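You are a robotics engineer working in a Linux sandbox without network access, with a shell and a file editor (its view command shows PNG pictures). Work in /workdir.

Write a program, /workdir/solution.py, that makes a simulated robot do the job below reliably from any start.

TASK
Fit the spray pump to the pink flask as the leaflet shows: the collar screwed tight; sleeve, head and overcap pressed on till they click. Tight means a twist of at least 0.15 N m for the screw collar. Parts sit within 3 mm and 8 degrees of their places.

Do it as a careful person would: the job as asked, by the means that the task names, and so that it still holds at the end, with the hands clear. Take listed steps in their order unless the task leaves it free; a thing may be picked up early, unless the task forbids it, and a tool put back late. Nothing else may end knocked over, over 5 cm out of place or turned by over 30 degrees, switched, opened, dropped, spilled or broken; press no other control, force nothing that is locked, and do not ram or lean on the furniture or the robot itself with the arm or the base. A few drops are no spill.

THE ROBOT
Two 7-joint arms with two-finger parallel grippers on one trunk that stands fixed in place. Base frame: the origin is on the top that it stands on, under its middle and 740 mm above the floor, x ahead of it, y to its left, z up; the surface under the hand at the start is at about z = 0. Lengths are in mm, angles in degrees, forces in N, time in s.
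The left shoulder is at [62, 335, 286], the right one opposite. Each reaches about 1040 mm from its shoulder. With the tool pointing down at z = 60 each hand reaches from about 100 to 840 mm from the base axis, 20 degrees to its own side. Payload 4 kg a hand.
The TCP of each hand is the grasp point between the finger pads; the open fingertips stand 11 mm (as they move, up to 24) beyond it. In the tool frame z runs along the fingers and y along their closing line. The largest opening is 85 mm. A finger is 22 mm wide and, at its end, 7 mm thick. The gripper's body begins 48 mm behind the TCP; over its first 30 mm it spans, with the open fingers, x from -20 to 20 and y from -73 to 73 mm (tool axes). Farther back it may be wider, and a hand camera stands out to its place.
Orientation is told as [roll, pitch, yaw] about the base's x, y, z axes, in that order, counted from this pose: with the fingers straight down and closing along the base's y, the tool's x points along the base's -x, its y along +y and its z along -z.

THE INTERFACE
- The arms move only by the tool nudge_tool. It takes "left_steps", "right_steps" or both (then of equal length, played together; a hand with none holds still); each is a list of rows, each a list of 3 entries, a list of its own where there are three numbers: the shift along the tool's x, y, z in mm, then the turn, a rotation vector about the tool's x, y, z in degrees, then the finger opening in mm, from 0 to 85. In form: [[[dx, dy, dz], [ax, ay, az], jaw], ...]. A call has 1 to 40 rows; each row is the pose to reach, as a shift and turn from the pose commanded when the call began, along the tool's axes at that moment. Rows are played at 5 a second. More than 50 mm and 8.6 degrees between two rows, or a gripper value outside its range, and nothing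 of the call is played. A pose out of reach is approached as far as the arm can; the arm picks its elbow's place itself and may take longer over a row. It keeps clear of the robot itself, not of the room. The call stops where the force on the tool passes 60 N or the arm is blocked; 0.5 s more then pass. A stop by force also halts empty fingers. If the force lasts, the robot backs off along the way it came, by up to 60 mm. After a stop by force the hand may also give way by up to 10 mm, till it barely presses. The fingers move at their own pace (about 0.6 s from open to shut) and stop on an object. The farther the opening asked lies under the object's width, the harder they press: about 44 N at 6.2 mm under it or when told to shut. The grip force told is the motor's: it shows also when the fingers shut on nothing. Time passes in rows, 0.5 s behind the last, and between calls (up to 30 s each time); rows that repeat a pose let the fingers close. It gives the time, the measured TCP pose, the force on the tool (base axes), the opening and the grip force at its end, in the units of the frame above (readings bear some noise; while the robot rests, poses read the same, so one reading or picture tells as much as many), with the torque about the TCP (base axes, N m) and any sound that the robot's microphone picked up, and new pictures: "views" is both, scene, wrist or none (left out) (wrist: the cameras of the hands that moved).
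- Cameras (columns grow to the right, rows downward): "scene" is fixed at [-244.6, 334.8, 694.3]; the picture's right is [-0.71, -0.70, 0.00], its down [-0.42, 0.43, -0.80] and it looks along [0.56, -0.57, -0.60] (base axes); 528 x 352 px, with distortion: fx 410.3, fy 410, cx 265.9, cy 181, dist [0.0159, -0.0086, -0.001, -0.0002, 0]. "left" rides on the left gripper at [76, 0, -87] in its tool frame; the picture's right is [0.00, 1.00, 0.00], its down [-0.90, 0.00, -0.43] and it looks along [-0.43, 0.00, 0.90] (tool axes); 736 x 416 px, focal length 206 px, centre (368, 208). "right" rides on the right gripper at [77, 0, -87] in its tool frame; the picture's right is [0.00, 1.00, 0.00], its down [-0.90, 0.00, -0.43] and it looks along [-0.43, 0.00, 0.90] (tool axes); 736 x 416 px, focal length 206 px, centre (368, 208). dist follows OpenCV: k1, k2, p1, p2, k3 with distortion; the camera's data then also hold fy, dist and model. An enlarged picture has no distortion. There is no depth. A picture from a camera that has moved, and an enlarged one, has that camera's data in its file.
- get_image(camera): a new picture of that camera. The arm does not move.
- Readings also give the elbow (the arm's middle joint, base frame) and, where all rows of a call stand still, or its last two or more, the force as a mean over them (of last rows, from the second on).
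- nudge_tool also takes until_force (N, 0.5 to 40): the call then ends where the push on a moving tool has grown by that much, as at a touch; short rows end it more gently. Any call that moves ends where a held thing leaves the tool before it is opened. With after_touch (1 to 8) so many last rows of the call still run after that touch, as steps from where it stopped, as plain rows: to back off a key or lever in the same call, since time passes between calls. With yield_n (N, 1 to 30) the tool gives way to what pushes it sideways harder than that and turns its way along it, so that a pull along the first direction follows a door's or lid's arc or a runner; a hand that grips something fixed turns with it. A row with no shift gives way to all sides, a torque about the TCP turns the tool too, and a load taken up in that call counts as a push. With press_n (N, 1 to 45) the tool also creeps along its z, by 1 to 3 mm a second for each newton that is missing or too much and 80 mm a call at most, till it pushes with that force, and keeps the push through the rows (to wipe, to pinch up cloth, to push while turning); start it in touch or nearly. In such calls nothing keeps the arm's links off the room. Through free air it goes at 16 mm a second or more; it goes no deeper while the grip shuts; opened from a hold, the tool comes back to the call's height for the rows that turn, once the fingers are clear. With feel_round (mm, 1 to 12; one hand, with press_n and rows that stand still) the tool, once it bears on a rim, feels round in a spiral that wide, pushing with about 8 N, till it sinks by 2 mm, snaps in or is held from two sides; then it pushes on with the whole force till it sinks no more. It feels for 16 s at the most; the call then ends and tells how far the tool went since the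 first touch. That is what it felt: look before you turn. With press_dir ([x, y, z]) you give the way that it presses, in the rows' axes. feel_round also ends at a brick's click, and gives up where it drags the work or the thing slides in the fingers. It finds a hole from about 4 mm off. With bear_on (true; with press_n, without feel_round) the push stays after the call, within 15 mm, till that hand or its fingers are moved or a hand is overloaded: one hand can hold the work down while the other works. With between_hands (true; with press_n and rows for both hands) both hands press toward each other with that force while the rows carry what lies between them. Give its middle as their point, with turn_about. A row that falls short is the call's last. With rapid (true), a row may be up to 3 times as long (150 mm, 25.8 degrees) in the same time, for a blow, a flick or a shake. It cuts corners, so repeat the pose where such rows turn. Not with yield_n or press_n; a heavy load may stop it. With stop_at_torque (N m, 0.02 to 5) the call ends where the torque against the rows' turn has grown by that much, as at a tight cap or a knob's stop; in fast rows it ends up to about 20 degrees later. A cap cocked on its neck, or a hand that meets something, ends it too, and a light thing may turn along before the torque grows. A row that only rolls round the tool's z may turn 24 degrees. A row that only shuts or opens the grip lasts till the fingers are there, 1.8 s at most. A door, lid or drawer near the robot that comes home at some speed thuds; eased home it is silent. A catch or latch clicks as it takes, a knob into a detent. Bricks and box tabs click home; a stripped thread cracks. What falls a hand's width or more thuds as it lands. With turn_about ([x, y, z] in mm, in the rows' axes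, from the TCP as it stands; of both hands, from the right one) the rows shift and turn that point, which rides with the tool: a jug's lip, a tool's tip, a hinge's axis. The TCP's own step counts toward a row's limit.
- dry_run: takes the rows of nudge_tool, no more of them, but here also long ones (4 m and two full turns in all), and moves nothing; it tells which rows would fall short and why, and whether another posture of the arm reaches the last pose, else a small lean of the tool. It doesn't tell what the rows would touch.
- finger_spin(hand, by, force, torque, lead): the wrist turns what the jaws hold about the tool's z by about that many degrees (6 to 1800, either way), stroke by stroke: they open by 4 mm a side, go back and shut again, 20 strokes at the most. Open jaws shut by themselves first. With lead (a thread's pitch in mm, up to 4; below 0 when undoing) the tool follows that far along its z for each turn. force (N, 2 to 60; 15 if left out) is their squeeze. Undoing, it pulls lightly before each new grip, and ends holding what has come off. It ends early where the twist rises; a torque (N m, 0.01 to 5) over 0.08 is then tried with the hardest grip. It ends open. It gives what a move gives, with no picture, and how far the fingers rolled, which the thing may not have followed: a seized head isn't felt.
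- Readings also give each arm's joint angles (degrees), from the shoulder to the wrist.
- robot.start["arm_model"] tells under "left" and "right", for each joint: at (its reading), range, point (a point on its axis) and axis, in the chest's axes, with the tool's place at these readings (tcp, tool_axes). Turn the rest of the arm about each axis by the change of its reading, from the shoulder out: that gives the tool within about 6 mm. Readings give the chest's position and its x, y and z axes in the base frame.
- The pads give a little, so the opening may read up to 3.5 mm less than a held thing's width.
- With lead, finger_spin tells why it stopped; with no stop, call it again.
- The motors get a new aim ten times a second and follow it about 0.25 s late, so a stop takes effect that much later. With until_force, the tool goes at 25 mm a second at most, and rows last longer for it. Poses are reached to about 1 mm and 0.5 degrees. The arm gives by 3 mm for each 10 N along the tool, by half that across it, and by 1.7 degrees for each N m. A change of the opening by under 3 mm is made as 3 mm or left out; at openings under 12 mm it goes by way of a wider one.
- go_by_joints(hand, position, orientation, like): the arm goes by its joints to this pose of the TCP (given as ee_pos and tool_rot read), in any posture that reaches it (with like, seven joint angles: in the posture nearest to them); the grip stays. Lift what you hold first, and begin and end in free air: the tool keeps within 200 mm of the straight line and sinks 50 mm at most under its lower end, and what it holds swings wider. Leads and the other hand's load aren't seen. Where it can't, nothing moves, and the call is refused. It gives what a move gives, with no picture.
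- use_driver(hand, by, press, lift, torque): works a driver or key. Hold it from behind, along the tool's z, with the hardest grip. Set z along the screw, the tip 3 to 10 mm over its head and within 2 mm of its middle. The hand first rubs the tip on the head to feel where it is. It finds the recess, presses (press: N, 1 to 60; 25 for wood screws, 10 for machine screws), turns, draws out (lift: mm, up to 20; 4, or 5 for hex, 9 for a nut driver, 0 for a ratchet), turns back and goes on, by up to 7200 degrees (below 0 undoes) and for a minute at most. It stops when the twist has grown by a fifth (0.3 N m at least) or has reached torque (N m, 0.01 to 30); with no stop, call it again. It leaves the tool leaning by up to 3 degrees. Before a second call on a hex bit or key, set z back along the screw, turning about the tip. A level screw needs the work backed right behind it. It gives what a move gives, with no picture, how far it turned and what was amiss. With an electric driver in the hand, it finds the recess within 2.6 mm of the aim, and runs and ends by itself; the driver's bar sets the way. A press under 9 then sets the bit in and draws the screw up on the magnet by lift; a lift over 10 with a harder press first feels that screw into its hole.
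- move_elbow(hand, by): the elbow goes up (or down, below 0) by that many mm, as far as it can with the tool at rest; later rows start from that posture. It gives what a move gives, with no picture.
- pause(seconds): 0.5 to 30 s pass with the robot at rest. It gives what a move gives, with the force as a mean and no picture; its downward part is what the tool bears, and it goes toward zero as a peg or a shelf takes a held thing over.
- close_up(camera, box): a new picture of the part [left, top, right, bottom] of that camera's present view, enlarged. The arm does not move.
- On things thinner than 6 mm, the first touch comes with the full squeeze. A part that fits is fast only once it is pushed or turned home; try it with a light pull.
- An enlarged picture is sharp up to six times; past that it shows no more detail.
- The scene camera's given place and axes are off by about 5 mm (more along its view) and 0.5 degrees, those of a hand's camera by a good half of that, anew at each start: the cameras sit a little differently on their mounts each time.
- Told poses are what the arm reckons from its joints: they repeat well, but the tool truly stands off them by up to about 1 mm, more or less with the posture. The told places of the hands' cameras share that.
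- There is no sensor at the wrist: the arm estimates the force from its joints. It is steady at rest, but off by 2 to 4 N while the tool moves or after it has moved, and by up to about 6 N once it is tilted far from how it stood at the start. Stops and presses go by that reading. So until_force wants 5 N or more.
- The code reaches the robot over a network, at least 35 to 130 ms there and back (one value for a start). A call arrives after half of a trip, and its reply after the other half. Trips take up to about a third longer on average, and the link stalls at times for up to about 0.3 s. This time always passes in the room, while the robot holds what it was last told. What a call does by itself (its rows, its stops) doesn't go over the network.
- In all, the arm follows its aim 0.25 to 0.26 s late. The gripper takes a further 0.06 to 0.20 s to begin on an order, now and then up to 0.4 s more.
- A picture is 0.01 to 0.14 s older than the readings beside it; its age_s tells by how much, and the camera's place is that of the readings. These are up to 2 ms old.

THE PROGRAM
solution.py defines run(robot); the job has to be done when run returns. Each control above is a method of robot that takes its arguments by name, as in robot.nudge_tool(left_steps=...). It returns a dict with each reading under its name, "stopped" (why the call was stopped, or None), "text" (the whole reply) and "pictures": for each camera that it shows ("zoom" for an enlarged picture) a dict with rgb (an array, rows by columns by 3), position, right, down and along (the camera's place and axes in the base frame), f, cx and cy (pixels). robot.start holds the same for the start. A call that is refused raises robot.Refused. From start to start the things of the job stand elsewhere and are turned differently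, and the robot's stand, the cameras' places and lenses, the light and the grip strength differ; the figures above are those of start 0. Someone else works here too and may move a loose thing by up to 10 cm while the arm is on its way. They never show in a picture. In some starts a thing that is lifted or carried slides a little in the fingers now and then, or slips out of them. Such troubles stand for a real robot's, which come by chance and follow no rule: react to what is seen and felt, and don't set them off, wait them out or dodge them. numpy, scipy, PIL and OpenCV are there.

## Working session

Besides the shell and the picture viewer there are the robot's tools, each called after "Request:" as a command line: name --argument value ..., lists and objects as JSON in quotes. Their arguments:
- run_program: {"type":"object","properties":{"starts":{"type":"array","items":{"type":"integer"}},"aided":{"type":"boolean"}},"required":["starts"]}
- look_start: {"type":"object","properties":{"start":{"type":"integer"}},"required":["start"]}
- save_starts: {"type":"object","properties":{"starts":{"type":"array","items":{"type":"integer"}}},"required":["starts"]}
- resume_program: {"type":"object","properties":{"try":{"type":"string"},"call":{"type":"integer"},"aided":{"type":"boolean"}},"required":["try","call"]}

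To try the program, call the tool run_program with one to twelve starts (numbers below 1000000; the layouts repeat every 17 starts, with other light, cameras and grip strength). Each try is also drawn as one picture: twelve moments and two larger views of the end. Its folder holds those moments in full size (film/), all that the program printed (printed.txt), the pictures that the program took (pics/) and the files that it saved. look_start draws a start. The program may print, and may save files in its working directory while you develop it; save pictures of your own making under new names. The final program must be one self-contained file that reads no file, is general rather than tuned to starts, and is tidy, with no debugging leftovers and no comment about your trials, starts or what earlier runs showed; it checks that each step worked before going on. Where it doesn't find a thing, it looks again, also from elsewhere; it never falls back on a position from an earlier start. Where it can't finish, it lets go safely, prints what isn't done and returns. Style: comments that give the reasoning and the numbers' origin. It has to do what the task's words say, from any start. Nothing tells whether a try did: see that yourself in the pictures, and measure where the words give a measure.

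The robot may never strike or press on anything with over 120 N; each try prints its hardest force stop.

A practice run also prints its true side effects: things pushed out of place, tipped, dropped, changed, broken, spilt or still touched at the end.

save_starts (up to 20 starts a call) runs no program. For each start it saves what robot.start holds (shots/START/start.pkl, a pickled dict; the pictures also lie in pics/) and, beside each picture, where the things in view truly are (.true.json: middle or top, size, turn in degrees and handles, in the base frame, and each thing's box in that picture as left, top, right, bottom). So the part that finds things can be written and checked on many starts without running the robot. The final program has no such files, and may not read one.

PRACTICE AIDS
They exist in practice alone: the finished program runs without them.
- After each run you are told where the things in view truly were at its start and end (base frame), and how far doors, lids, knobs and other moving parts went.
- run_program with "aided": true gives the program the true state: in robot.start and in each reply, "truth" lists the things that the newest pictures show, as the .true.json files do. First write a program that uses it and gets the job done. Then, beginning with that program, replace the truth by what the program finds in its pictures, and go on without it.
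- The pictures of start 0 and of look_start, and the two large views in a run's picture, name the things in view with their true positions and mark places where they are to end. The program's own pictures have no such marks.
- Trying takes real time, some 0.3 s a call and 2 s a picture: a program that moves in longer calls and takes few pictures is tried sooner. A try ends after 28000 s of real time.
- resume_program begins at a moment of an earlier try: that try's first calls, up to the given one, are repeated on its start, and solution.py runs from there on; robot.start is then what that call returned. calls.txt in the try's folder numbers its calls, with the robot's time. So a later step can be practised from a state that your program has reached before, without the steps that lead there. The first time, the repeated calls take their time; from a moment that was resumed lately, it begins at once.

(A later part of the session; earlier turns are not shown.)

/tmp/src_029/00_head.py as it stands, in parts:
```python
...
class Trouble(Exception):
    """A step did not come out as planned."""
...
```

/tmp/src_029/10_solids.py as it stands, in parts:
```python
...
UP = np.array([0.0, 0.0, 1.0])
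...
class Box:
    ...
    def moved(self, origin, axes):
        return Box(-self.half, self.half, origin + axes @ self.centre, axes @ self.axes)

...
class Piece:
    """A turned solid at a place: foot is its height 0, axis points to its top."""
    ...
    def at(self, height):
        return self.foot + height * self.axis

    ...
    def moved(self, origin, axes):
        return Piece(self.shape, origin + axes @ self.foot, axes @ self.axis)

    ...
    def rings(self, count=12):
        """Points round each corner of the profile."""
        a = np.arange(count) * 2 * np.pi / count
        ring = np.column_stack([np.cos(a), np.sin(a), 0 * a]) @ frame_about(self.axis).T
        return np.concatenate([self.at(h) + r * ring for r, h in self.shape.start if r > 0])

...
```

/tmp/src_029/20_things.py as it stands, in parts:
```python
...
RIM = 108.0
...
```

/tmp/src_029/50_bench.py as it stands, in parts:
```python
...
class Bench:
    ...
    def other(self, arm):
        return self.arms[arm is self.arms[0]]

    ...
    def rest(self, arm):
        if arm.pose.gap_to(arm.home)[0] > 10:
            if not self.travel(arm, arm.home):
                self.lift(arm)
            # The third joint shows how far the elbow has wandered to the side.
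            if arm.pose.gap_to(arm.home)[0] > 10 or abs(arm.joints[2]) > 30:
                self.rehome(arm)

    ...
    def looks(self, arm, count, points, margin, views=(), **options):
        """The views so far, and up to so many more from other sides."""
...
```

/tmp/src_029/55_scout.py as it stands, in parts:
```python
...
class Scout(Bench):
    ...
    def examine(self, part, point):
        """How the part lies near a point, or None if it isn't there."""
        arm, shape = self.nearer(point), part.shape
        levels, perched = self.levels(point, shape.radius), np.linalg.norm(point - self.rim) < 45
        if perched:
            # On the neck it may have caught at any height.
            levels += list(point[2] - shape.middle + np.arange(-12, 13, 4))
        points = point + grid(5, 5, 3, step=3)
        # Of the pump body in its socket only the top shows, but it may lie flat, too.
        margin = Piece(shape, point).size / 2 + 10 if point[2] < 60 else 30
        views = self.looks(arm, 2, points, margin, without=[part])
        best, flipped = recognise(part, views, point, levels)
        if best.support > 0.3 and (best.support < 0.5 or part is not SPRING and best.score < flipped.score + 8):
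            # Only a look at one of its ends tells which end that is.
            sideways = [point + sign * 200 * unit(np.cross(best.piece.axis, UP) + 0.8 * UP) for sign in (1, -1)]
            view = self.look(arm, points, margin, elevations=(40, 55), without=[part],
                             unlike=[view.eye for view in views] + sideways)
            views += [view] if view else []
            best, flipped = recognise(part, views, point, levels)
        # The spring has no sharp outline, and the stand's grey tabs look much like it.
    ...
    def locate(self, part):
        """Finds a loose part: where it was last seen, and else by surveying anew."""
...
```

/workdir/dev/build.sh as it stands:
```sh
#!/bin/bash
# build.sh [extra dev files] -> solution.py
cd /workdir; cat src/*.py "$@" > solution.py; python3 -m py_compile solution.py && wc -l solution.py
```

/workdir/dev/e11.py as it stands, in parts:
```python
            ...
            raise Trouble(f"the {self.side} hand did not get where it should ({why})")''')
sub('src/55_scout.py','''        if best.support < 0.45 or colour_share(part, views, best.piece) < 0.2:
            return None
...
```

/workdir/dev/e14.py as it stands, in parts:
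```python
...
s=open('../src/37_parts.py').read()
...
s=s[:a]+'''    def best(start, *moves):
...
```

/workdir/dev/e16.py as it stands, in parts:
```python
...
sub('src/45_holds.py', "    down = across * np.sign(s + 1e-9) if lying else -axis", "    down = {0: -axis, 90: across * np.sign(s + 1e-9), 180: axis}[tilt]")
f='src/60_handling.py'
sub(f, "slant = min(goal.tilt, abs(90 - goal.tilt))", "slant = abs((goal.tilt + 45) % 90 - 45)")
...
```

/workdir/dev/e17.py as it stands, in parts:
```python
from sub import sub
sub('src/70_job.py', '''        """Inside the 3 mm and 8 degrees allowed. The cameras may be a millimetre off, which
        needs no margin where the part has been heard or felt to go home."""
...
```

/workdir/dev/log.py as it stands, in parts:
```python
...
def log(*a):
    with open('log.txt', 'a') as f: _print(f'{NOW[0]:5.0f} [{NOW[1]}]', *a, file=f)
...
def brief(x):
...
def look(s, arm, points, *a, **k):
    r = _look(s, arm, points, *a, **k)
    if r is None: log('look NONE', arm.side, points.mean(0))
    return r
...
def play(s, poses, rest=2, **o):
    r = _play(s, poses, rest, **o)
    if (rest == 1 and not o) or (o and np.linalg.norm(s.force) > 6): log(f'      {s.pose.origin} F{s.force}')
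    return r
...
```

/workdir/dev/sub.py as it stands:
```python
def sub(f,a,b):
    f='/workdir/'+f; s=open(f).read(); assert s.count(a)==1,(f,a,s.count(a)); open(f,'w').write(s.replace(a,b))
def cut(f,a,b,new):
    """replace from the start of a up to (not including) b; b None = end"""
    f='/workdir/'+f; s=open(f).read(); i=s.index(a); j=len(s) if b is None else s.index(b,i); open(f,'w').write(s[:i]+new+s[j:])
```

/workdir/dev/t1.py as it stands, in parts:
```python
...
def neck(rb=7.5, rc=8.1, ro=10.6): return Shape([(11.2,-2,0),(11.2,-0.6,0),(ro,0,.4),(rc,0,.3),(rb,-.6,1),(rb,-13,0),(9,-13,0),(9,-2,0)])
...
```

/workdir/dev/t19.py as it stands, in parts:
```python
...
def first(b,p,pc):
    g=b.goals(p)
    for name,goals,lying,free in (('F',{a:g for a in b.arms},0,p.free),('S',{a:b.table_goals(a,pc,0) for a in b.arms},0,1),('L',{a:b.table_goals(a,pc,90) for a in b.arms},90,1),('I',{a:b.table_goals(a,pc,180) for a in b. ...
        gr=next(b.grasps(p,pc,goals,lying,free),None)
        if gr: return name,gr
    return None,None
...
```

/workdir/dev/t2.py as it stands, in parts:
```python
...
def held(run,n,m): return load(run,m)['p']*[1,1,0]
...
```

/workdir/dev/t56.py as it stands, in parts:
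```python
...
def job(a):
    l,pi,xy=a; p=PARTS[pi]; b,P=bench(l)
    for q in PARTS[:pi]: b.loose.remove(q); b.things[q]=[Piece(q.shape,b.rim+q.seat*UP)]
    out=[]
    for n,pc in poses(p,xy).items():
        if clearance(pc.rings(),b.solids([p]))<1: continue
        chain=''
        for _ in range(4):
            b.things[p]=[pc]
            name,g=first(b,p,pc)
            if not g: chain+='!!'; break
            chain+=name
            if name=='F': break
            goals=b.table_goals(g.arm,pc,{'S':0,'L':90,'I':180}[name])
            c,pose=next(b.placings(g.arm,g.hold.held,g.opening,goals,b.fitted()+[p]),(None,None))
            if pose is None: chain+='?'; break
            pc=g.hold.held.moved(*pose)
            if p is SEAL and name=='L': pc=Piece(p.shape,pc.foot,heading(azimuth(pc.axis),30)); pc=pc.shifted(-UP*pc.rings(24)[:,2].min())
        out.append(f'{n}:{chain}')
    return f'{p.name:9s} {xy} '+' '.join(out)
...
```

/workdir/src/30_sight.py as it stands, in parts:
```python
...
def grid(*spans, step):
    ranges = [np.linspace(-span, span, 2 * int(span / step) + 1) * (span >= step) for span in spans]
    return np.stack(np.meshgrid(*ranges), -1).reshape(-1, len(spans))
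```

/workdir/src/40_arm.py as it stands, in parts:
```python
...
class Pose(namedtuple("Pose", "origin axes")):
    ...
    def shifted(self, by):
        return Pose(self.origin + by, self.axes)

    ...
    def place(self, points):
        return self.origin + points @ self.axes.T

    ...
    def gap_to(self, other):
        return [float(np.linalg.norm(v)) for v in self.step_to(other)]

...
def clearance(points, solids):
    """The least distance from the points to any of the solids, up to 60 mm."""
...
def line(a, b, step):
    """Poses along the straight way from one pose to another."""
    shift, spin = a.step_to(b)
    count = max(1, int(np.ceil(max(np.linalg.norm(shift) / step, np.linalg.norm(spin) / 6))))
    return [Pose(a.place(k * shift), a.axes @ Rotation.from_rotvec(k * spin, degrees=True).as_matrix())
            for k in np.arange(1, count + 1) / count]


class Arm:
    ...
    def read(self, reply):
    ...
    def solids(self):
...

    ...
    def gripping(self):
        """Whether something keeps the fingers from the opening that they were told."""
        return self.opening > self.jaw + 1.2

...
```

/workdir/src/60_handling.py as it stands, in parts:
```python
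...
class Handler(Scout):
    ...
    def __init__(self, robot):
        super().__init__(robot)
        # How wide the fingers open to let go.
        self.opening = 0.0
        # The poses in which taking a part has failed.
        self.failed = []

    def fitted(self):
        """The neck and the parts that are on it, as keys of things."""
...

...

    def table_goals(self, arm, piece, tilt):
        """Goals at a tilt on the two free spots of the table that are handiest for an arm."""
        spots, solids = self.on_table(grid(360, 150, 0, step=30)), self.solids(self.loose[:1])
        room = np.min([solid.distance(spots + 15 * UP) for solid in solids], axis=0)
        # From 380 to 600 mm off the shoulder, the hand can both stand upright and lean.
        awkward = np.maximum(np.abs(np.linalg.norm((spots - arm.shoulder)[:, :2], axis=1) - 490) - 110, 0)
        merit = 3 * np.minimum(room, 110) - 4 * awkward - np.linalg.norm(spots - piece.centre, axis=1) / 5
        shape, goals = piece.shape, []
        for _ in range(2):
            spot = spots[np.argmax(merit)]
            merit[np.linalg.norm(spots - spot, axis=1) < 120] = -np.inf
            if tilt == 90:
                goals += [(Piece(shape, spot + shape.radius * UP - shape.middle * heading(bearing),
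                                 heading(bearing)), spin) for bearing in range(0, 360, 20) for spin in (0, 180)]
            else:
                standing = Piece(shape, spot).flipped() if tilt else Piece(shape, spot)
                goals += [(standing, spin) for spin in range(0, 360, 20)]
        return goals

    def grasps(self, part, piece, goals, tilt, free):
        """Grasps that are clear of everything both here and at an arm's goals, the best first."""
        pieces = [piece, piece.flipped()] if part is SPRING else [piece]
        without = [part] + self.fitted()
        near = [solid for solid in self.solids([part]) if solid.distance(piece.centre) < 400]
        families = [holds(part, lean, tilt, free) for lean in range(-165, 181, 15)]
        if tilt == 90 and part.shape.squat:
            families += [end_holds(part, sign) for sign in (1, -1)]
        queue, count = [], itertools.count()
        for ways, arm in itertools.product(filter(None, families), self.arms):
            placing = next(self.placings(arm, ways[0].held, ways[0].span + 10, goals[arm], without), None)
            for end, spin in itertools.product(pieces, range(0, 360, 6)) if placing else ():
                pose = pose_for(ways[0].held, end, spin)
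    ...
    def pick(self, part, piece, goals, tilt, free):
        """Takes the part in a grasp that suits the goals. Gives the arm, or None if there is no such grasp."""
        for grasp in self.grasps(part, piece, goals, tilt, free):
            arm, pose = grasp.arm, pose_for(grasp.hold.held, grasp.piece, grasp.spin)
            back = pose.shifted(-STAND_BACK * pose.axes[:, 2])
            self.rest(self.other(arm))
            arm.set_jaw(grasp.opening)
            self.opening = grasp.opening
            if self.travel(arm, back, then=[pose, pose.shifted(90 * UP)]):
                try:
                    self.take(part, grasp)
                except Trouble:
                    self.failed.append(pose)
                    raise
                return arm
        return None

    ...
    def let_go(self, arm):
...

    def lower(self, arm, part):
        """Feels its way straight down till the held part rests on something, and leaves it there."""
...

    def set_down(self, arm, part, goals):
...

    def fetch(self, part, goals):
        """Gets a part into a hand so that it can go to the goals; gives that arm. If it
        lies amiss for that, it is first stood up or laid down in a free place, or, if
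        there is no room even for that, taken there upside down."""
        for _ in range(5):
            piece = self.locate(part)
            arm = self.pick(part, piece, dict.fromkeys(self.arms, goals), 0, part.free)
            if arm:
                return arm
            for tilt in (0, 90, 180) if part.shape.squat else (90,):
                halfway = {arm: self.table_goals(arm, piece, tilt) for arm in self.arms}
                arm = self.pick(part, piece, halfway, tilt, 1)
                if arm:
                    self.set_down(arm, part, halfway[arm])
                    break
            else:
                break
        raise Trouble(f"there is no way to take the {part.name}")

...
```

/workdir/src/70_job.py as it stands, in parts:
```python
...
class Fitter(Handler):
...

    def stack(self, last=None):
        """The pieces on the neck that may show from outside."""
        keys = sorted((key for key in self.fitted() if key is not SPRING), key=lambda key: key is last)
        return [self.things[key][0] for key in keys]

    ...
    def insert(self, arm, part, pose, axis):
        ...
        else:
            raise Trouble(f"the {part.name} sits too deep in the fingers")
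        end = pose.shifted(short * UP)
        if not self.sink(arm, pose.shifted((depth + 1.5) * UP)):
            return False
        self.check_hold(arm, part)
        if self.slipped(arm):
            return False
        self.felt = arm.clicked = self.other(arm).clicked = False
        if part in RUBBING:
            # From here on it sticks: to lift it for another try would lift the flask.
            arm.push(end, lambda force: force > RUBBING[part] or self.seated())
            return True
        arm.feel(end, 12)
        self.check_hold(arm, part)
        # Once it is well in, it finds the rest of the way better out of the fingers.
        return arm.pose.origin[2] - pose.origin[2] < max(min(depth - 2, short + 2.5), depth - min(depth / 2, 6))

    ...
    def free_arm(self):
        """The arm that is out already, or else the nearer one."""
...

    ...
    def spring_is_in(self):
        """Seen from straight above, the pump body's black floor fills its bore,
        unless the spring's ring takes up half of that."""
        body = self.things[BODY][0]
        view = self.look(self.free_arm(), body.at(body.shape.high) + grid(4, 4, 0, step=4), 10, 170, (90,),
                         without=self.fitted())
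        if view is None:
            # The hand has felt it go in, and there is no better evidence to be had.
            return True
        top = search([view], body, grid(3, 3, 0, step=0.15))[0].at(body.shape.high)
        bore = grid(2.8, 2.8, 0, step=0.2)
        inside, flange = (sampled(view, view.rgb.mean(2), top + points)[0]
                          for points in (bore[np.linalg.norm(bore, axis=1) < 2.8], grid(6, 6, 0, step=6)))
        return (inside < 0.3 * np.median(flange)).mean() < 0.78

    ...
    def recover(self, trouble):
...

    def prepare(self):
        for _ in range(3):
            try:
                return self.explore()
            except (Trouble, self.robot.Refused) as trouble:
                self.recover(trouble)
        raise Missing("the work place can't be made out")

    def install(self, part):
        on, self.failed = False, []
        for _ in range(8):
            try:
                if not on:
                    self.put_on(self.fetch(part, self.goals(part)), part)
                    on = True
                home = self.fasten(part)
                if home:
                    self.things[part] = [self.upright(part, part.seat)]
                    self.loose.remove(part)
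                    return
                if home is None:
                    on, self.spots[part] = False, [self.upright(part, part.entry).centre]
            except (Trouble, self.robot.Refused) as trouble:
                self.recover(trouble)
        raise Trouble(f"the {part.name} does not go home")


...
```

```bash
cd /workdir/dev; cat > e18.py <<'EOF'
from sub import sub, cut
f='src/60_handling.py'
sub(f, '''        # How wide the fingers open to let go.
        self.opening = 0.0
''', '''        # The part that was reached for last, and how wide the fingers open to let go.
        self.part, self.opening = None, 0.0
''')
sub(f, "def table_goals(self, arm, piece, tilt):", "def table_goals(self, arm, part, piece, tilt):")
sub(f, "self.solids(self.loose[:1])", "self.solids([part])")
sub(f, "            self.opening = grasp.opening\n", "            self.part, self.opening = part, grasp.opening\n")
cut(f, "    def fetch(self, part, goals):", None, '''    def shift(self, part, piece):
        """Stands a part up or lays it down in a free place. If there is no room even
        for that, it is taken there upside down. False if it can't be taken at all."""
        for tilt in (0, 90, 180) if part.shape.squat else (90,):
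            goals = {arm: self.table_goals(arm, part, piece, tilt) for arm in self.arms}
            arm = self.pick(part, piece, goals, tilt, 1)
            if arm:
                self.set_down(arm, part, goals[arm])
                return True
        return False

    def fetch(self, part, goals):
        """Gets a part into a hand so that it can go to the goals; gives that arm. If it
        lies amiss for that, it is shifted first, or else a loose part that is in the way."""
        for _ in range(6):
            piece = self.locate(part)
            arm = self.pick(part, piece, dict.fromkeys(self.arms, goals), 0, part.free)
            if arm:
                return arm
            gaps = {other: clearance(piece.rings(), self.things.get(other, [])) for other in self.loose}
            # A finger is 15 mm thick a little behind its tip, and opens by 5.
            near = [other for other in sorted(gaps, key=gaps.get) if other is not part and gaps[other] < 25]
            if not (self.shift(part, piece) or any(self.shift(other, self.locate(other)) for other in near)):
                break
        raise Trouble(f"there is no way to take the {part.name}")

    def give_up(self, arm):
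        """Empties a hand. A part that it still holds goes to a free place on the table."""
        part = self.part
        if arm.held and arm.gripping():
            piece = arm.held.moved(*arm.pose)
            arm.play(line(arm.pose, arm.pose.shifted(max(RIM + 45 - piece.least[2], 0) * UP), 8))
            for tilt in (0, 90, 180) if part.shape.squat else (90, 0):
                with suppress(Trouble):
                    return self.set_down(arm, part, self.table_goals(arm, part, piece, tilt))
            self.lower(arm, part)
        elif arm.held or arm.pose.gap_to(arm.home)[0] > 10:
            if arm.held:
                self.spots[part] = [arm.pose.origin * [1, 1, 0] + 10 * UP]
            self.let_go(arm)

    def withdraw(self):
        """After a trouble, and at the end: takes both hands away, empty."""
        for arm in sorted(self.arms, key=lambda arm: arm.held is not None):
            with suppress(Trouble, self.robot.Refused):
                self.give_up(arm)
            with suppress(Trouble, self.robot.Refused):
                self.rest(arm)
''')
f='src/70_job.py'
sub(f, '''    def stack(self, last=None):''', '''    def begin_listening(self):
        self.felt = self.arms[0].clicked = self.arms[1].clicked = False

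    def stack(self, last=None):''')
sub(f, "        self.felt = arm.clicked = self.other(arm).clicked = False\n", "        self.begin_listening()\n")
sub(f, '''            except (Trouble, self.robot.Refused) as trouble:
                self.recover(trouble)
        raise Trouble(f"the {part.name} does not go home")''', '''            except (Trouble, self.robot.Refused) as trouble:
                if self.part is part and self.lost_over_neck():
                    on = True
                    self.begin_listening()
                self.recover(trouble)
        raise Trouble(f"the {part.name} does not go home")''')
sub(f, '''    def install(self, part):''', '''    def lost_over_neck(self):
        """Whether a part may have fallen onto the neck. A hand goes on by up to 60 mm before it stops."""
        return any(arm.held and not arm.gripping() and np.linalg.norm((arm.pose.origin - self.rim)[:2]) < 100
                   for arm in self.arms)

    def install(self, part):''')
f='src/55_scout.py'
sub(f, '''        levels, perched = self.levels(point, shape.radius), np.linalg.norm(point - self.rim) < 45
        if perched:
            # On the neck it may have caught at any height.
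            levels += list(point[2] - shape.middle + np.arange(-12, 13, 4))
        points = point + grid(5, 5, 3, step=3)
        # Of the pump body in its socket only the top shows, but it may lie flat, too.
        margin = Piece(shape, point).size / 2 + 10 if point[2] < 60 else 30
''', '''        levels, perched = self.levels(point, shape.radius), np.linalg.norm(point - self.rim) < 45
        points = point + grid(5, 5, 3, step=3)
        # Of the pump body in its socket only the top shows, but it may lie flat, too.
        margin = Piece(shape, point).size / 2 + 10 if point[2] < 60 else 30
        if perched:
            # On the neck it may have caught at any height, or rest on the flask's shoulder.
            levels = levels[-1:] + list(RIM + np.arange(part.seat, part.entry + 13, 4))
            margin += 10
''')
EOF
python e18.py
sed -i 's/b.table_goals(a,pc/b.table_goals(a,p,pc/g' t19.py; sed -i 's/b.table_goals(g.arm,pc/b.table_goals(g.arm,p,pc/' t56.py
cat > drop.py <<'EOF'

# ---- DEV: lets go on the way now and then, to practise the recovery
DRNG = np.random.default_rng(); DROPPED = set(); CARRYING = [None]
_carry = Fitter.carry
def carry(s, arm, goals, rise):
    CARRYING[0] = s.part if s.part not in DROPPED and goals[0][0].foot[2] > 15 and np.linalg.norm((goals[0][0].foot - s.rim)[:2]) < 5 else None
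    if CARRYING[0]: DROPPED.add(s.part)
    if DRNG.random() > .6: CARRYING[0] = None
    try: return _carry(s, arm, goals, rise)
    finally: CARRYING[0] = None
Fitter.carry = carry
_follow = Arm.follow
def follow(s, poses):
    if not (CARRYING[0] and s.held): return _follow(s, poses)
    part, CARRYING[0] = CARRYING[0], None
    k = len(poses) if DRNG.random() < .2 else int(DRNG.integers(1, len(poses) + 1))
    poses = (poses + poses[-1:] * 6)[:k + 4 + 2 * (k == len(poses))]
    if len(poses) > 40: _follow(s, poses[:-30]); poses = poses[-30:]
    rows = s.rows(s.pose, poses)
    for r in rows[-4:]: r[2] = min(s.opening + 12, 85.)
    s.read(s.robot.nudge_tool(**{f"{s.side}_steps": rows}))
    s.play([s.pose]); log('DROP', part.name, brief(s.pose), s.opening)
    raise Trouble('DROPPED')
Arm.follow = follow
EOF
cd ..; dev/build.sh dev/log.py dev/drop.py; sed -n '/def examine/,/def locate/p' src/55_scout.py | head -16; grep -n "def pick" -A4 dev/log.py
```

```text
2452 solution.py
    def examine(self, part, point):
        """How the part lies near a point, or None if it isn't there."""
        arm, shape = self.nearer(point), part.shape
        levels, perched = self.levels(point, shape.radius), np.linalg.norm(point - self.rim) < 45
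        points = point + grid(5, 5, 3, step=3)
        # Of the pump body in its socket only the top shows, but it may lie flat, too.
        margin = Piece(shape, point).size / 2 + 10 if point[2] < 60 else 30
        if perched:
            # On the neck it may have caught at any height, or rest on the flask's shoulder.
            levels = levels[-1:] + list(RIM + np.arange(part.seat, part.entry + 13, 4))
            margin += 10
        views = self.looks(arm, 2, points, margin, without=[part])
        best, flipped = recognise(part, views, point, levels)
        if best.support > 0.3 and (best.support < 0.5 or part is not SPRING and best.score < flipped.score + 8):
            # Only a look at one of its ends tells which end that is.
            sideways = [point + sign * 200 * unit(np.cross(best.piece.axis, UP) + 0.8 * UP) for sign in (1, -1)]
82:def pick(s, part, piece, goals, lying, free):
83-    r = _pick(s, part, piece, goals, lying, free)
84-    if r is None: log('pick NONE', part.name, lying, free)
85-    return r
86-Fitter.pick = pick
```

```bash
cd /workdir/dev; cat > e19.py <<'EOF'
from sub import sub
sub('src/70_job.py', '''        view = self.look(self.free_arm(), body.at(body.shape.high) + grid(4, 4, 0, step=4), 10, 170, (90,),
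                         without=self.fitted())
        if view is None:
            # The hand has felt it go in, and there is no better evidence to be had.
            return True
''', '''        view, = self.looks(self.free_arm(), 1, body.at(body.shape.high) + grid(4, 4, 0, step=4), 10,
                           distance=170, elevations=(90,), without=self.fitted())
''')
EOF
python e19.py; cd ..; grep -l "look NONE" runs/0[23]*/log.txt | wc -l; grep -h "look NONE" runs/02[89]*/log.txt runs/03*/log.txt | awk '$NF+0>100' | head; dev/build.sh dev/log.py dev/drop.py
```

```text
26
2449 solution.py
```

Request:
run_program --starts '[0,2,4,6,7,8,9,10,11,13,15,16]' --aided true

```text
start 0: the program ran to its end; ended at 934 s after 536 calls; force stops 0; side effects: none; picture: runs/038_start0/film.png
truly, at the start (base frame, mm): neck seal middle [237.0, 129.0, 5.0], turned 41.0 degrees; pump body middle [302.0, 201.0, 54.0], turned -82.0 degrees; pump spring middle [330.0, -210.0, 9.0], turned -87.0 degrees; pump piston middle [320.0, 64.0, 30.0], turned -82.0 degrees; screw collar middle [236.0, -340.0, 13.0], turned -33.0 degrees; collar sleeve middle [236.0, -462.0, 11.0], turned -110.0 degrees; spray head middle [201.0, 32.0, 7.0], turned -144.0 degrees; spray overcap middle [382.0, -177.0, 21.0], turned 67.0 degrees; leaflet middle [569.0, -53.0, 133.0], turned -88.0 degrees; square spray flask middle [300.0, -100.0, 58.0], turned -90.0 degrees; closure holder middle [290.0, -320.0, 9.0], turned -90.0 degrees; pump holder middle [311.0, 134.0, 41.0], turned -82.0 degrees
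truly, at the end (base frame, mm): pump body middle [301.0, -101.0, 66.0], turned -111.0 degrees; pump spring middle [352.0, -69.0, 3.0], turned -9.0 degrees; pump piston middle [320.0, 64.0, 30.0], turned -82.0 degrees; screw collar middle [236.0, -340.0, 13.0], turned -33.0 degrees; collar sleeve middle [236.0, -462.0, 11.0], turned -110.0 degrees; spray head middle [201.0, 32.0, 7.0], turned -144.0 degrees; spray overcap middle [382.0, -177.0, 21.0], turned 67.0 degrees; closure holder middle [290.0, -320.0, 9.0], turned -90.0 degrees; pump holder middle [311.0, 134.0, 41.0], turned -82.0 degrees; leaflet middle [569.0, -53.0, 133.0], turned -88.0 degrees
Trying again, as the fingers did not close on the seal.
Trying again, as DROPPED.
Trying again, as there is no way to take the spring.
Trying again, as there is no way to take the spring.
Trying again, as there is no way to take the spring.
Trying again, as there is no way to take the spring.
Trying again, as there is no way to take the spring.
Trying again, as there is no way to take the spring.
Stopped, as the spring does not go home. Not fitted: spring, piston, collar, sleeve, head, overcap.

start 2: the program ran to its end; ended at 1730 s after 1021 calls; force stops 1, the hardest at 60 N; side effects: none; picture: runs/038_start2/film.png
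truly, at the start (base frame, mm): neck seal middle [417.0, 214.0, 5.0], turned -134.0 degrees; pump body middle [302.0, 272.0, 54.0], turned -96.0 degrees; pump piston middle [287.0, 134.0, 30.0], turned -96.0 degrees; screw collar middle [262.0, 76.0, 13.0], turned -25.0 degrees; collar sleeve middle [408.0, -181.0, 11.0], turned -24.0 degrees; spray head middle [193.0, -285.0, 19.0], turned -90.0 degrees; spray overcap middle [226.0, -154.0, 18.0], turned 170.0 degrees; pump holder middle [295.0, 204.0, 41.0], turned -96.0 degrees; leaflet middle [617.0, -107.0, 133.0], turned -104.0 degrees; square spray flask middle [350.0, -50.0, 58.0], turned -90.0 degrees; closure holder middle [213.0, -282.0, 9.0], turned -87.0 degrees
truly, at the end (base frame, mm): neck seal middle [350.0, -50.0, 105.0], turned 154.0 degrees; pump body middle [350.0, -50.0, 66.0], turned -102.0 degrees; pump piston middle [350.0, -51.0, 118.0], turned 90.0 degrees; screw collar middle [350.0, -50.0, 107.0], turned 119.0 degrees; collar sleeve middle [350.0, -50.0, 106.0], turned -8.0 degrees; spray overcap middle [350.0, -50.0, 124.0], turned 6.0 degrees; pump holder middle [295.0, 204.0, 41.0], turned -96.0 degrees; leaflet middle [617.0, -107.0, 133.0], turned -104.0 degrees
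Trying again, as DROPPED.
Trying again, as DROPPED.
Trying again, as DROPPED.
Trying again, as DROPPED.
Trying again, as the piston has slipped out of the fingers.

start 4: the program ran to its end; ended at 1117 s after 630 calls; force stops 1, the hardest at 60 N; side effects: none; picture: runs/038_start4/film.png
truly, at the start (base frame, mm): neck seal middle [370.0, 267.0, 5.0], turned 78.0 degrees; pump body middle [207.0, 300.0, 54.0], turned -74.0 degrees; pump spring middle [330.0, 294.0, 9.0], turned -178.0 degrees; pump piston middle [244.0, 167.0, 30.0], turned -74.0 degrees; screw collar middle [221.0, 80.0, 13.0], turned 73.0 degrees; collar sleeve middle [232.0, -293.0, 11.0], turned 112.0 degrees; spray head middle [341.0, 55.0, 7.0], turned -102.0 degrees; spray overcap middle [360.0, -150.0, 21.0], turned 70.0 degrees; square spray flask middle [300.0, 0.0, 58.0], turned -90.0 degrees; leaflet middle [546.0, 104.0, 133.0], turned -95.0 degrees; pump holder middle [225.0, 234.0, 41.0], turned -74.0 degrees; closure holder middle [290.0, -220.0, 9.0], turned -90.0 degrees
truly, at the end (base frame, mm): neck seal middle [300.0, 0.0, 105.0], turned 46.0 degrees; pump body middle [301.0, 0.0, 66.0], turned 80.0 degrees; pump spring middle [301.0, 0.0, 95.0], turned 148.0 degrees; pump piston middle [234.0, 163.0, 22.0], turned 111.0 degrees; screw collar middle [221.0, 80.0, 13.0], turned 73.0 degrees; collar sleeve middle [232.0, -293.0, 11.0], turned 112.0 degrees; spray head middle [341.0, 55.0, 7.0], turned -102.0 degrees; spray overcap middle [360.0, -150.0, 21.0], turned 70.0 degrees; leaflet middle [546.0, 104.0, 133.0], turned -95.0 degrees; closure holder middle [290.0, -220.0, 9.0], turned -90.0 degrees
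Trying again, as DROPPED.
Trying again, as DROPPED.
Trying again, as the fingers did not close on the piston.
Trying again, as the fingers did not close on the piston.
Trying again, as the fingers did not close on the piston.
Trying again, as the fingers did not close on the piston.
Trying again, as the fingers did not close on the piston.
Trying again, as the fingers did not close on the piston.
Trying again, as the fingers did not close on the piston.
Stopped, as the piston does not go home. Not fitted: piston, collar, sleeve, head, overcap.

start 6: the program ran to its end; ended at 2164 s after 1263 calls; force stops 0; side effects: sp cover on the floor; picture: runs/038_start6/film.png
truly, at the start (base frame, mm): neck seal middle [217.0, -10.0, 5.0], turned -89.0 degrees; pump body middle [116.0, 53.0, 54.0], turned -77.0 degrees; pump spring middle [194.0, 120.0, 9.0], turned -30.0 degrees; pump piston middle [146.0, -82.0, 30.0], turned -77.0 degrees; screw collar middle [188.0, -206.0, 13.0], turned 122.0 degrees; collar sleeve middle [163.0, -273.0, 11.0], turned 159.0 degrees; spray head middle [328.0, 13.0, 7.0], turned 14.0 degrees; spray overcap middle [323.0, -350.0, 21.0], turned -151.0 degrees; leaflet middle [490.0, -6.0, 133.0], turned -85.0 degrees; closure holder middle [240.0, -320.0, 9.0], turned -90.0 degrees; square spray flask middle [250.0, -100.0, 58.0], turned -90.0 degrees
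truly, at the end (base frame, mm): neck seal middle [250.0, -100.0, 105.0], turned -121.0 degrees; screw collar middle [250.0, -100.0, 107.0], turned -65.0 degrees; collar sleeve middle [250.0, -100.0, 106.0], turned -179.0 degrees; spray head middle [250.0, -100.0, 131.0], turned -89.0 degrees; spray overcap middle [-934.0, 480.0, -721.0], turned -72.0 degrees
Trying again, as DROPPED.
Trying again, as DROPPED.
Trying again, as DROPPED.
Trying again, as there is no way to take the piston.
Trying again, as there is no way to take the piston.
Trying again, as there is no way to take the piston.
Trying again, as DROPPED.
Trying again, as DROPPED.
Trying again, as the right hand did not get where it should (the held thing left the tool).
Stopped, as the overcap is nowhere to be seen. Not fitted: overcap.

start 7: the program ran to its end; ended at 2297 s after 1289 calls; force stops 2, the hardest at 60 N; side effects: none; picture: runs/038_start7/film.png
truly, at the start (base frame, mm): neck seal middle [577.0, 37.0, 5.0], turned 99.0 degrees; pump body middle [875.0, -22.0, 54.0], turned -174.0 degrees; pump spring middle [692.0, -55.0, 9.0], turned -24.0 degrees; pump piston middle [738.0, -37.0, 30.0], turned -174.0 degrees; screw collar middle [715.0, 51.0, 13.0], turned -129.0 degrees; collar sleeve middle [524.0, -108.0, 11.0], turned -102.0 degrees; spray head middle [526.0, -12.0, 7.0], turned -124.0 degrees; spray overcap middle [291.0, -110.0, 21.0], turned -158.0 degrees; leaflet middle [587.0, -255.0, 133.0], turned 176.0 degrees; closure holder middle [380.0, -40.0, 9.0], turned -180.0 degrees; square spray flask middle [600.0, -50.0, 58.0], turned 180.0 degrees
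truly, at the end (base frame, mm): neck seal middle [600.0, -51.0, 105.0], turned 98.0 degrees; screw collar middle [600.0, -50.0, 107.0], turned -124.0 degrees; collar sleeve middle [600.0, -50.0, 106.0], turned -3.0 degrees; spray head middle [600.0, -51.0, 131.0], turned -2.0 degrees; spray overcap middle [600.0, -50.0, 124.0], turned -133.0 degrees; leaflet middle [587.0, -255.0, 133.0], turned 176.0 degrees
Trying again, as DROPPED.
Trying again, as DROPPED.
Trying again, as the fingers did not close on the piston.
Trying again, as the fingers did not close on the piston.
Trying again, as the fingers did not close on the piston.
Trying again, as the fingers did not close on the piston.
Trying again, as the fingers did not close on the piston.
Trying again, as DROPPED.
Trying again, as DROPPED.
Trying again, as DROPPED.

start 8: the program ran to its end; ended at 1966 s after 1127 calls; force stops 0; side effects: none; picture: runs/038_start8/film.png
truly, at the start (base frame, mm): neck seal middle [350.0, 291.0, 5.0], turned -102.0 degrees; pump body middle [271.0, 376.0, 54.0], turned -84.0 degrees; pump piston middle [285.0, 238.0, 30.0], turned -84.0 degrees; screw collar middle [221.0, -308.0, 13.0], turned -126.0 degrees; collar sleeve middle [368.0, 14.0, 11.0], turned 71.0 degrees; spray head middle [246.0, -196.0, 7.0], turned -146.0 degrees; spray overcap middle [218.0, -71.0, 21.0], turned -63.0 degrees; leaflet middle [591.0, 29.0, 133.0], turned -96.0 degrees; pump holder middle [278.0, 308.0, 41.0], turned -84.0 degrees; closure holder middle [290.0, -170.0, 9.0], turned -90.0 degrees; square spray flask middle [300.0, 50.0, 58.0], turned -90.0 degrees
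truly, at the end (base frame, mm): neck seal middle [300.0, 50.0, 105.0], turned -150.0 degrees; pump piston middle [300.0, 50.0, 118.0], turned -4.0 degrees; collar sleeve middle [300.0, 50.0, 106.0], turned 53.0 degrees; spray overcap middle [300.0, 50.0, 124.0], turned -44.0 degrees; pump holder middle [278.0, 308.0, 41.0], turned -84.0 degrees
Trying again, as DROPPED.
Trying again, as there is no way to carry the part.
Trying again, as DROPPED.
Trying again, as DROPPED.
Trying again, as DROPPED.

start 9: the program ran to its end; ended at 1578 s after 950 calls; force stops 0; side effects: none; picture: runs/038_start9/film.png
truly, at the start (base frame, mm): neck seal middle [394.0, 169.0, 5.0], turned 45.0 degrees; pump body middle [261.0, 244.0, 54.0], turned -92.0 degrees; pump piston middle [256.0, 106.0, 30.0], turned -92.0 degrees; screw collar middle [413.0, -335.0, 13.0], turned 45.0 degrees; collar sleeve middle [255.0, 10.0, 11.0], turned 48.0 degrees; spray head middle [312.0, 45.0, 7.0], turned -94.0 degrees; spray overcap middle [357.0, -141.0, 21.0], turned -50.0 degrees; leaflet middle [562.0, -12.0, 133.0], turned -83.0 degrees; square spray flask middle [350.0, -50.0, 58.0], turned -90.0 degrees; closure holder middle [314.0, -246.0, 9.0], turned -88.0 degrees; pump holder middle [258.0, 176.0, 41.0], turned -92.0 degrees
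truly, at the end (base frame, mm): neck seal middle [350.0, -51.0, 105.0], turned 25.0 degrees; screw collar middle [350.0, -50.0, 107.0], turned -95.0 degrees; collar sleeve middle [350.0, -50.0, 106.0], turned 22.0 degrees; spray head middle [349.0, -50.0, 131.0], turned -90.0 degrees; spray overcap middle [350.0, -50.0, 124.0], turned -52.0 degrees; closure holder middle [314.0, -246.0, 9.0], turned -88.0 degrees; pump holder middle [258.0, 176.0, 41.0], turned -92.0 degrees
Trying again, as DROPPED.
Trying again, as DROPPED.
Trying again, as the right hand did not get where it should (the held thing left the tool).
Trying again, as DROPPED.
Trying again, as DROPPED.
Trying again, as DROPPED.

start 10: the program ran to its end; ended at 1967 s after 1175 calls; force stops 0; side effects: none; picture: runs/038_start10/film.png
truly, at the start (base frame, mm): neck seal middle [320.0, 74.0, 5.0], turned 131.0 degrees; pump body middle [317.0, 301.0, 54.0], turned -90.0 degrees; pump spring middle [287.0, -141.0, 9.0], turned 36.0 degrees; pump piston middle [318.0, 162.0, 30.0], turned -90.0 degrees; screw collar middle [322.0, -66.0, 13.0], turned -99.0 degrees; collar sleeve middle [418.0, 17.0, 11.0], turned -93.0 degrees; spray head middle [325.0, -259.0, 7.0], turned -173.0 degrees; spray overcap middle [345.0, -388.0, 21.0], turned -139.0 degrees; square spray flask middle [350.0, 0.0, 58.0], turned -90.0 degrees; leaflet middle [623.0, -72.0, 133.0], turned -87.0 degrees; closure holder middle [363.0, -217.0, 9.0], turned -93.0 degrees; pump holder middle [317.0, 232.0, 41.0], turned -90.0 degrees
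truly, at the end (base frame, mm): neck seal middle [350.0, 0.0, 105.0], turned 61.0 degrees; pump body middle [349.0, 1.0, 66.0], turned -130.0 degrees; screw collar middle [350.0, 0.0, 107.0], turned 130.0 degrees; collar sleeve middle [350.0, 0.0, 106.0], turned -36.0 degrees; spray head middle [349.0, 0.0, 132.0], turned -89.0 degrees; spray overcap middle [350.0, 0.0, 124.0], turned -163.0 degrees; pump holder middle [317.0, 232.0, 41.0], turned -90.0 degrees; closure holder middle [363.0, -217.0, 9.0], turned -93.0 degrees; leaflet middle [623.0, -72.0, 133.0], turned -87.0 degrees
Trying again, as DROPPED.
Trying again, as the fingers did not close on the seal.
Trying again, as the fingers did not close on the seal.
Trying again, as DROPPED.
Trying again, as DROPPED.
Trying again, as DROPPED.
Trying again, as DROPPED.

start 11: the program ran to its end; ended at 1583 s after 927 calls; force stops 0; side effects: sp collar on the floor; picture: runs/038_start11/film.png
truly, at the start (base frame, mm): neck seal middle [337.0, 322.0, 5.0], turned 33.0 degrees; pump body middle [218.0, 333.0, 54.0], turned -111.0 degrees; pump piston middle [169.0, 204.0, 30.0], turned -111.0 degrees; screw collar middle [233.0, 81.0, 13.0], turned 3.0 degrees; collar sleeve middle [202.0, -193.0, 11.0], turned -81.0 degrees; spray head middle [327.0, -9.0, 6.0], turned -90.0 degrees; spray overcap middle [381.0, -181.0, 21.0], turned 74.0 degrees; square spray flask middle [300.0, 50.0, 58.0], turned -90.0 degrees; leaflet middle [559.0, 26.0, 133.0], turned -98.0 degrees; pump holder middle [194.0, 269.0, 41.0], turned -111.0 degrees; closure holder middle [250.0, -195.0, 9.0], turned -115.0 degrees
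truly, at the end (base frame, mm): neck seal middle [300.0, 50.0, 105.0], turned -116.0 degrees; pump body middle [300.0, 50.0, 66.0], turned -166.0 degrees; pump piston middle [301.0, 50.0, 118.0], turned -110.0 degrees; screw collar middle [-208.0, 911.0, -727.0], turned -151.0 degrees; collar sleeve middle [202.0, -193.0, 11.0], turned -81.0 degrees; spray head middle [327.0, -9.0, 6.0], turned -90.0 degrees; spray overcap middle [515.0, -160.0, 24.0], turned -84.0 degrees
Trying again, as DROPPED.
Trying again, as DROPPED.
Trying again, as DROPPED.
Trying again, as the right hand did not get where it should (the held thing left the tool).
Stopped, as the collar is nowhere to be seen. Not fitted: collar, sleeve, head, overcap.

start 13: the program ran to its end; ended at 1834 s after 1059 calls; force stops 0; side effects: none; picture: runs/038_start13/film.png
truly, at the start (base frame, mm): neck seal middle [375.0, 268.0, 5.0], turned 45.0 degrees; pump body middle [233.0, 327.0, 54.0], turned -91.0 degrees; pump spring middle [192.0, 95.0, 9.0], turned 156.0 degrees; pump piston middle [230.0, 189.0, 30.0], turned -91.0 degrees; screw collar middle [193.0, -175.0, 13.0], turned 24.0 degrees; collar sleeve middle [353.0, 61.0, 11.0], turned -102.0 degrees; spray head middle [362.0, 133.0, 7.0], turned -85.0 degrees; spray overcap middle [315.0, -336.0, 21.0], turned 155.0 degrees; leaflet middle [514.0, -77.0, 133.0], turned -96.0 degrees; square spray flask middle [300.0, 50.0, 58.0], turned -90.0 degrees; pump holder middle [232.0, 259.0, 41.0], turned -91.0 degrees; closure holder middle [290.0, -170.0, 9.0], turned -90.0 degrees
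truly, at the end (base frame, mm): neck seal middle [300.0, 50.0, 105.0], turned -73.0 degrees; pump body middle [300.0, 50.0, 66.0], turned -149.0 degrees; pump spring middle [301.0, 50.0, 95.0], turned 127.0 degrees; pump piston middle [300.0, 50.0, 118.0], turned -116.0 degrees; screw collar middle [300.0, 50.0, 107.0], turned -138.0 degrees; collar sleeve middle [300.0, 50.0, 106.0], turned -173.0 degrees; spray head middle [300.0, 50.0, 132.0], turned -90.0 degrees; spray overcap middle [300.0, 50.0, 124.0], turned -140.0 degrees; leaflet middle [514.0, -77.0, 133.0], turned -96.0 degrees; pump holder middle [232.0, 259.0, 41.0], turned -91.0 degrees
Trying again, as DROPPED.
Trying again, as the seal has been moved.
Trying again, as DROPPED.
Trying again, as DROPPED.
Trying again, as DROPPED.

start 15: the program ran to its end; ended at 974 s after 541 calls; force stops 0; side effects: none; picture: runs/038_start15/film.png
truly, at the start (base frame, mm): neck seal middle [432.0, 383.0, 5.0], turned 70.0 degrees; pump body middle [296.0, 365.0, 54.0], turned -70.0 degrees; pump spring middle [436.0, 237.0, 9.0], turned 131.0 degrees; pump piston middle [343.0, 234.0, 30.0], turned -70.0 degrees; screw collar middle [440.0, 154.0, 13.0], turned 18.0 degrees; collar sleeve middle [425.0, -33.0, 11.0], turned -165.0 degrees; spray head middle [354.0, -264.0, 7.0], turned 128.0 degrees; spray overcap middle [267.0, -255.0, 21.0], turned 144.0 degrees; square spray flask middle [350.0, 100.0, 58.0], turned -90.0 degrees; leaflet middle [591.0, 78.0, 133.0], turned -93.0 degrees; closure holder middle [340.0, -120.0, 9.0], turned -90.0 degrees; pump holder middle [319.0, 300.0, 41.0], turned -70.0 degrees
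truly, at the end (base frame, mm): neck seal middle [350.0, 100.0, 106.0], turned 32.0 degrees; pump body middle [350.0, 100.0, 67.0], turned 19.0 degrees; pump piston middle [376.0, 205.0, 3.0], turned 53.0 degrees; screw collar middle [440.0, 154.0, 13.0], turned 18.0 degrees; collar sleeve middle [425.0, -33.0, 11.0], turned -165.0 degrees; spray head middle [354.0, -264.0, 7.0], turned 128.0 degrees; spray overcap middle [267.0, -255.0, 21.0], turned 144.0 degrees; pump holder middle [319.0, 300.0, 41.0], turned -70.0 degrees; leaflet middle [591.0, 78.0, 133.0], turned -93.0 degrees; square spray flask middle [350.0, 100.0, 58.0], turned -90.0 degrees
Trying again, as DROPPED.
Trying again, as DROPPED.
Trying again, as DROPPED.
Trying again, as the left hand did not get where it should (the held thing left the tool).
Trying again, as there is no way to take the piston.
Trying again, as there is no way to take the piston.
Trying again, as there is no way to take the piston.
Trying again, as there is no way to take the piston.
Trying again, as there is no way to take the piston.
Stopped, as the piston does not go home. Not fitted: piston, collar, sleeve, head, overcap.

start 16: the program ran to its end; ended at 1314 s after 858 calls; force stops 0; side effects: none; picture: runs/038_start16/film.png
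truly, at the start (base frame, mm): neck seal middle [215.0, 176.0, 5.0], turned -170.0 degrees; pump body middle [350.0, 322.0, 54.0], turned -104.0 degrees; pump spring middle [239.0, 371.0, 9.0], turned -75.0 degrees; pump piston middle [316.0, 188.0, 30.0], turned -104.0 degrees; screw collar middle [373.0, 19.0, 13.0], turned 64.0 degrees; collar sleeve middle [321.0, -115.0, 17.0], turned -20.0 degrees; spray overcap middle [240.0, -32.0, 21.0], turned -135.0 degrees; leaflet middle [577.0, 11.0, 133.0], turned -84.0 degrees; pump holder middle [333.0, 255.0, 41.0], turned -104.0 degrees; square spray flask middle [300.0, 50.0, 58.0], turned -90.0 degrees; closure holder middle [330.0, -204.0, 9.0], turned -113.0 degrees
truly, at the end (base frame, mm): pump body middle [300.0, 51.0, 66.0], turned -162.0 degrees; pump piston middle [300.0, 50.0, 118.0], turned -56.0 degrees; screw collar middle [300.0, 50.0, 107.0], turned -134.0 degrees; collar sleeve middle [300.0, 50.0, 106.0], turned -96.0 degrees; spray overcap middle [300.0, 50.0, 124.0], turned -124.0 degrees; pump holder middle [333.0, 254.0, 41.0], turned -104.0 degrees; closure holder middle [330.0, -204.0, 9.0], turned -113.0 degrees
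Trying again, as DROPPED.
Trying again, as DROPPED.
```

```bash
cd /workdir; ls; ls runs | tail -30; wc -l src/*.py; cat dev/L; cat dev/build.sh
```

```text
__pycache__
dev
layouts.txt
pics
runs
shots
solution.py
src
start0
035_start65
035_start66
035_start67
035_start68
035_start70
036_start62
037_start41
037_start54
037_start55
037_start57
037_start59
037_start61
037_start62
037_start69
037_start71
037_start73
037_start80
037_start82
038_start0
038_start10
038_start11
038_start13
038_start15
038_start16
038_start2
038_start4
038_start6
038_start7
038_start8
038_start9
    21 src/00_head.py
   274 src/10_solids.py
    98 src/20_things.py
   247 src/30_sight.py
   153 src/35_finding.py
   193 src/37_parts.py
   330 src/40_arm.py
    65 src/45_holds.py
   136 src/50_bench.py
   155 src/55_scout.py
   280 src/60_handling.py
   355 src/70_job.py
  2307 total
#!/bin/bash
# L run from to  -> log lines between sim times, without dry_run/recognise noise
awk -v a=${2:-0} -v b=${3:-99999} '$1+0>=a && $1+0<=b && $2 ~ /^\[/' /workdir/runs/$1/log.txt | grep -v -E "${4:-dry_run|recognise|colour|sharpen|fit_in_hand|rehome}" | sed -E 's/ +/ /g; s/\[ /[/g; s/([0-9])\. /\1 /g; s/\.0([],])/\1/g' | cut -c1-${W:-190}
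#!/bin/bash
# build.sh [extra dev files] -> solution.py
cd /workdir; cat src/*.py "$@" > solution.py; python3 -m py_compile solution.py && wc -l solution.py
```

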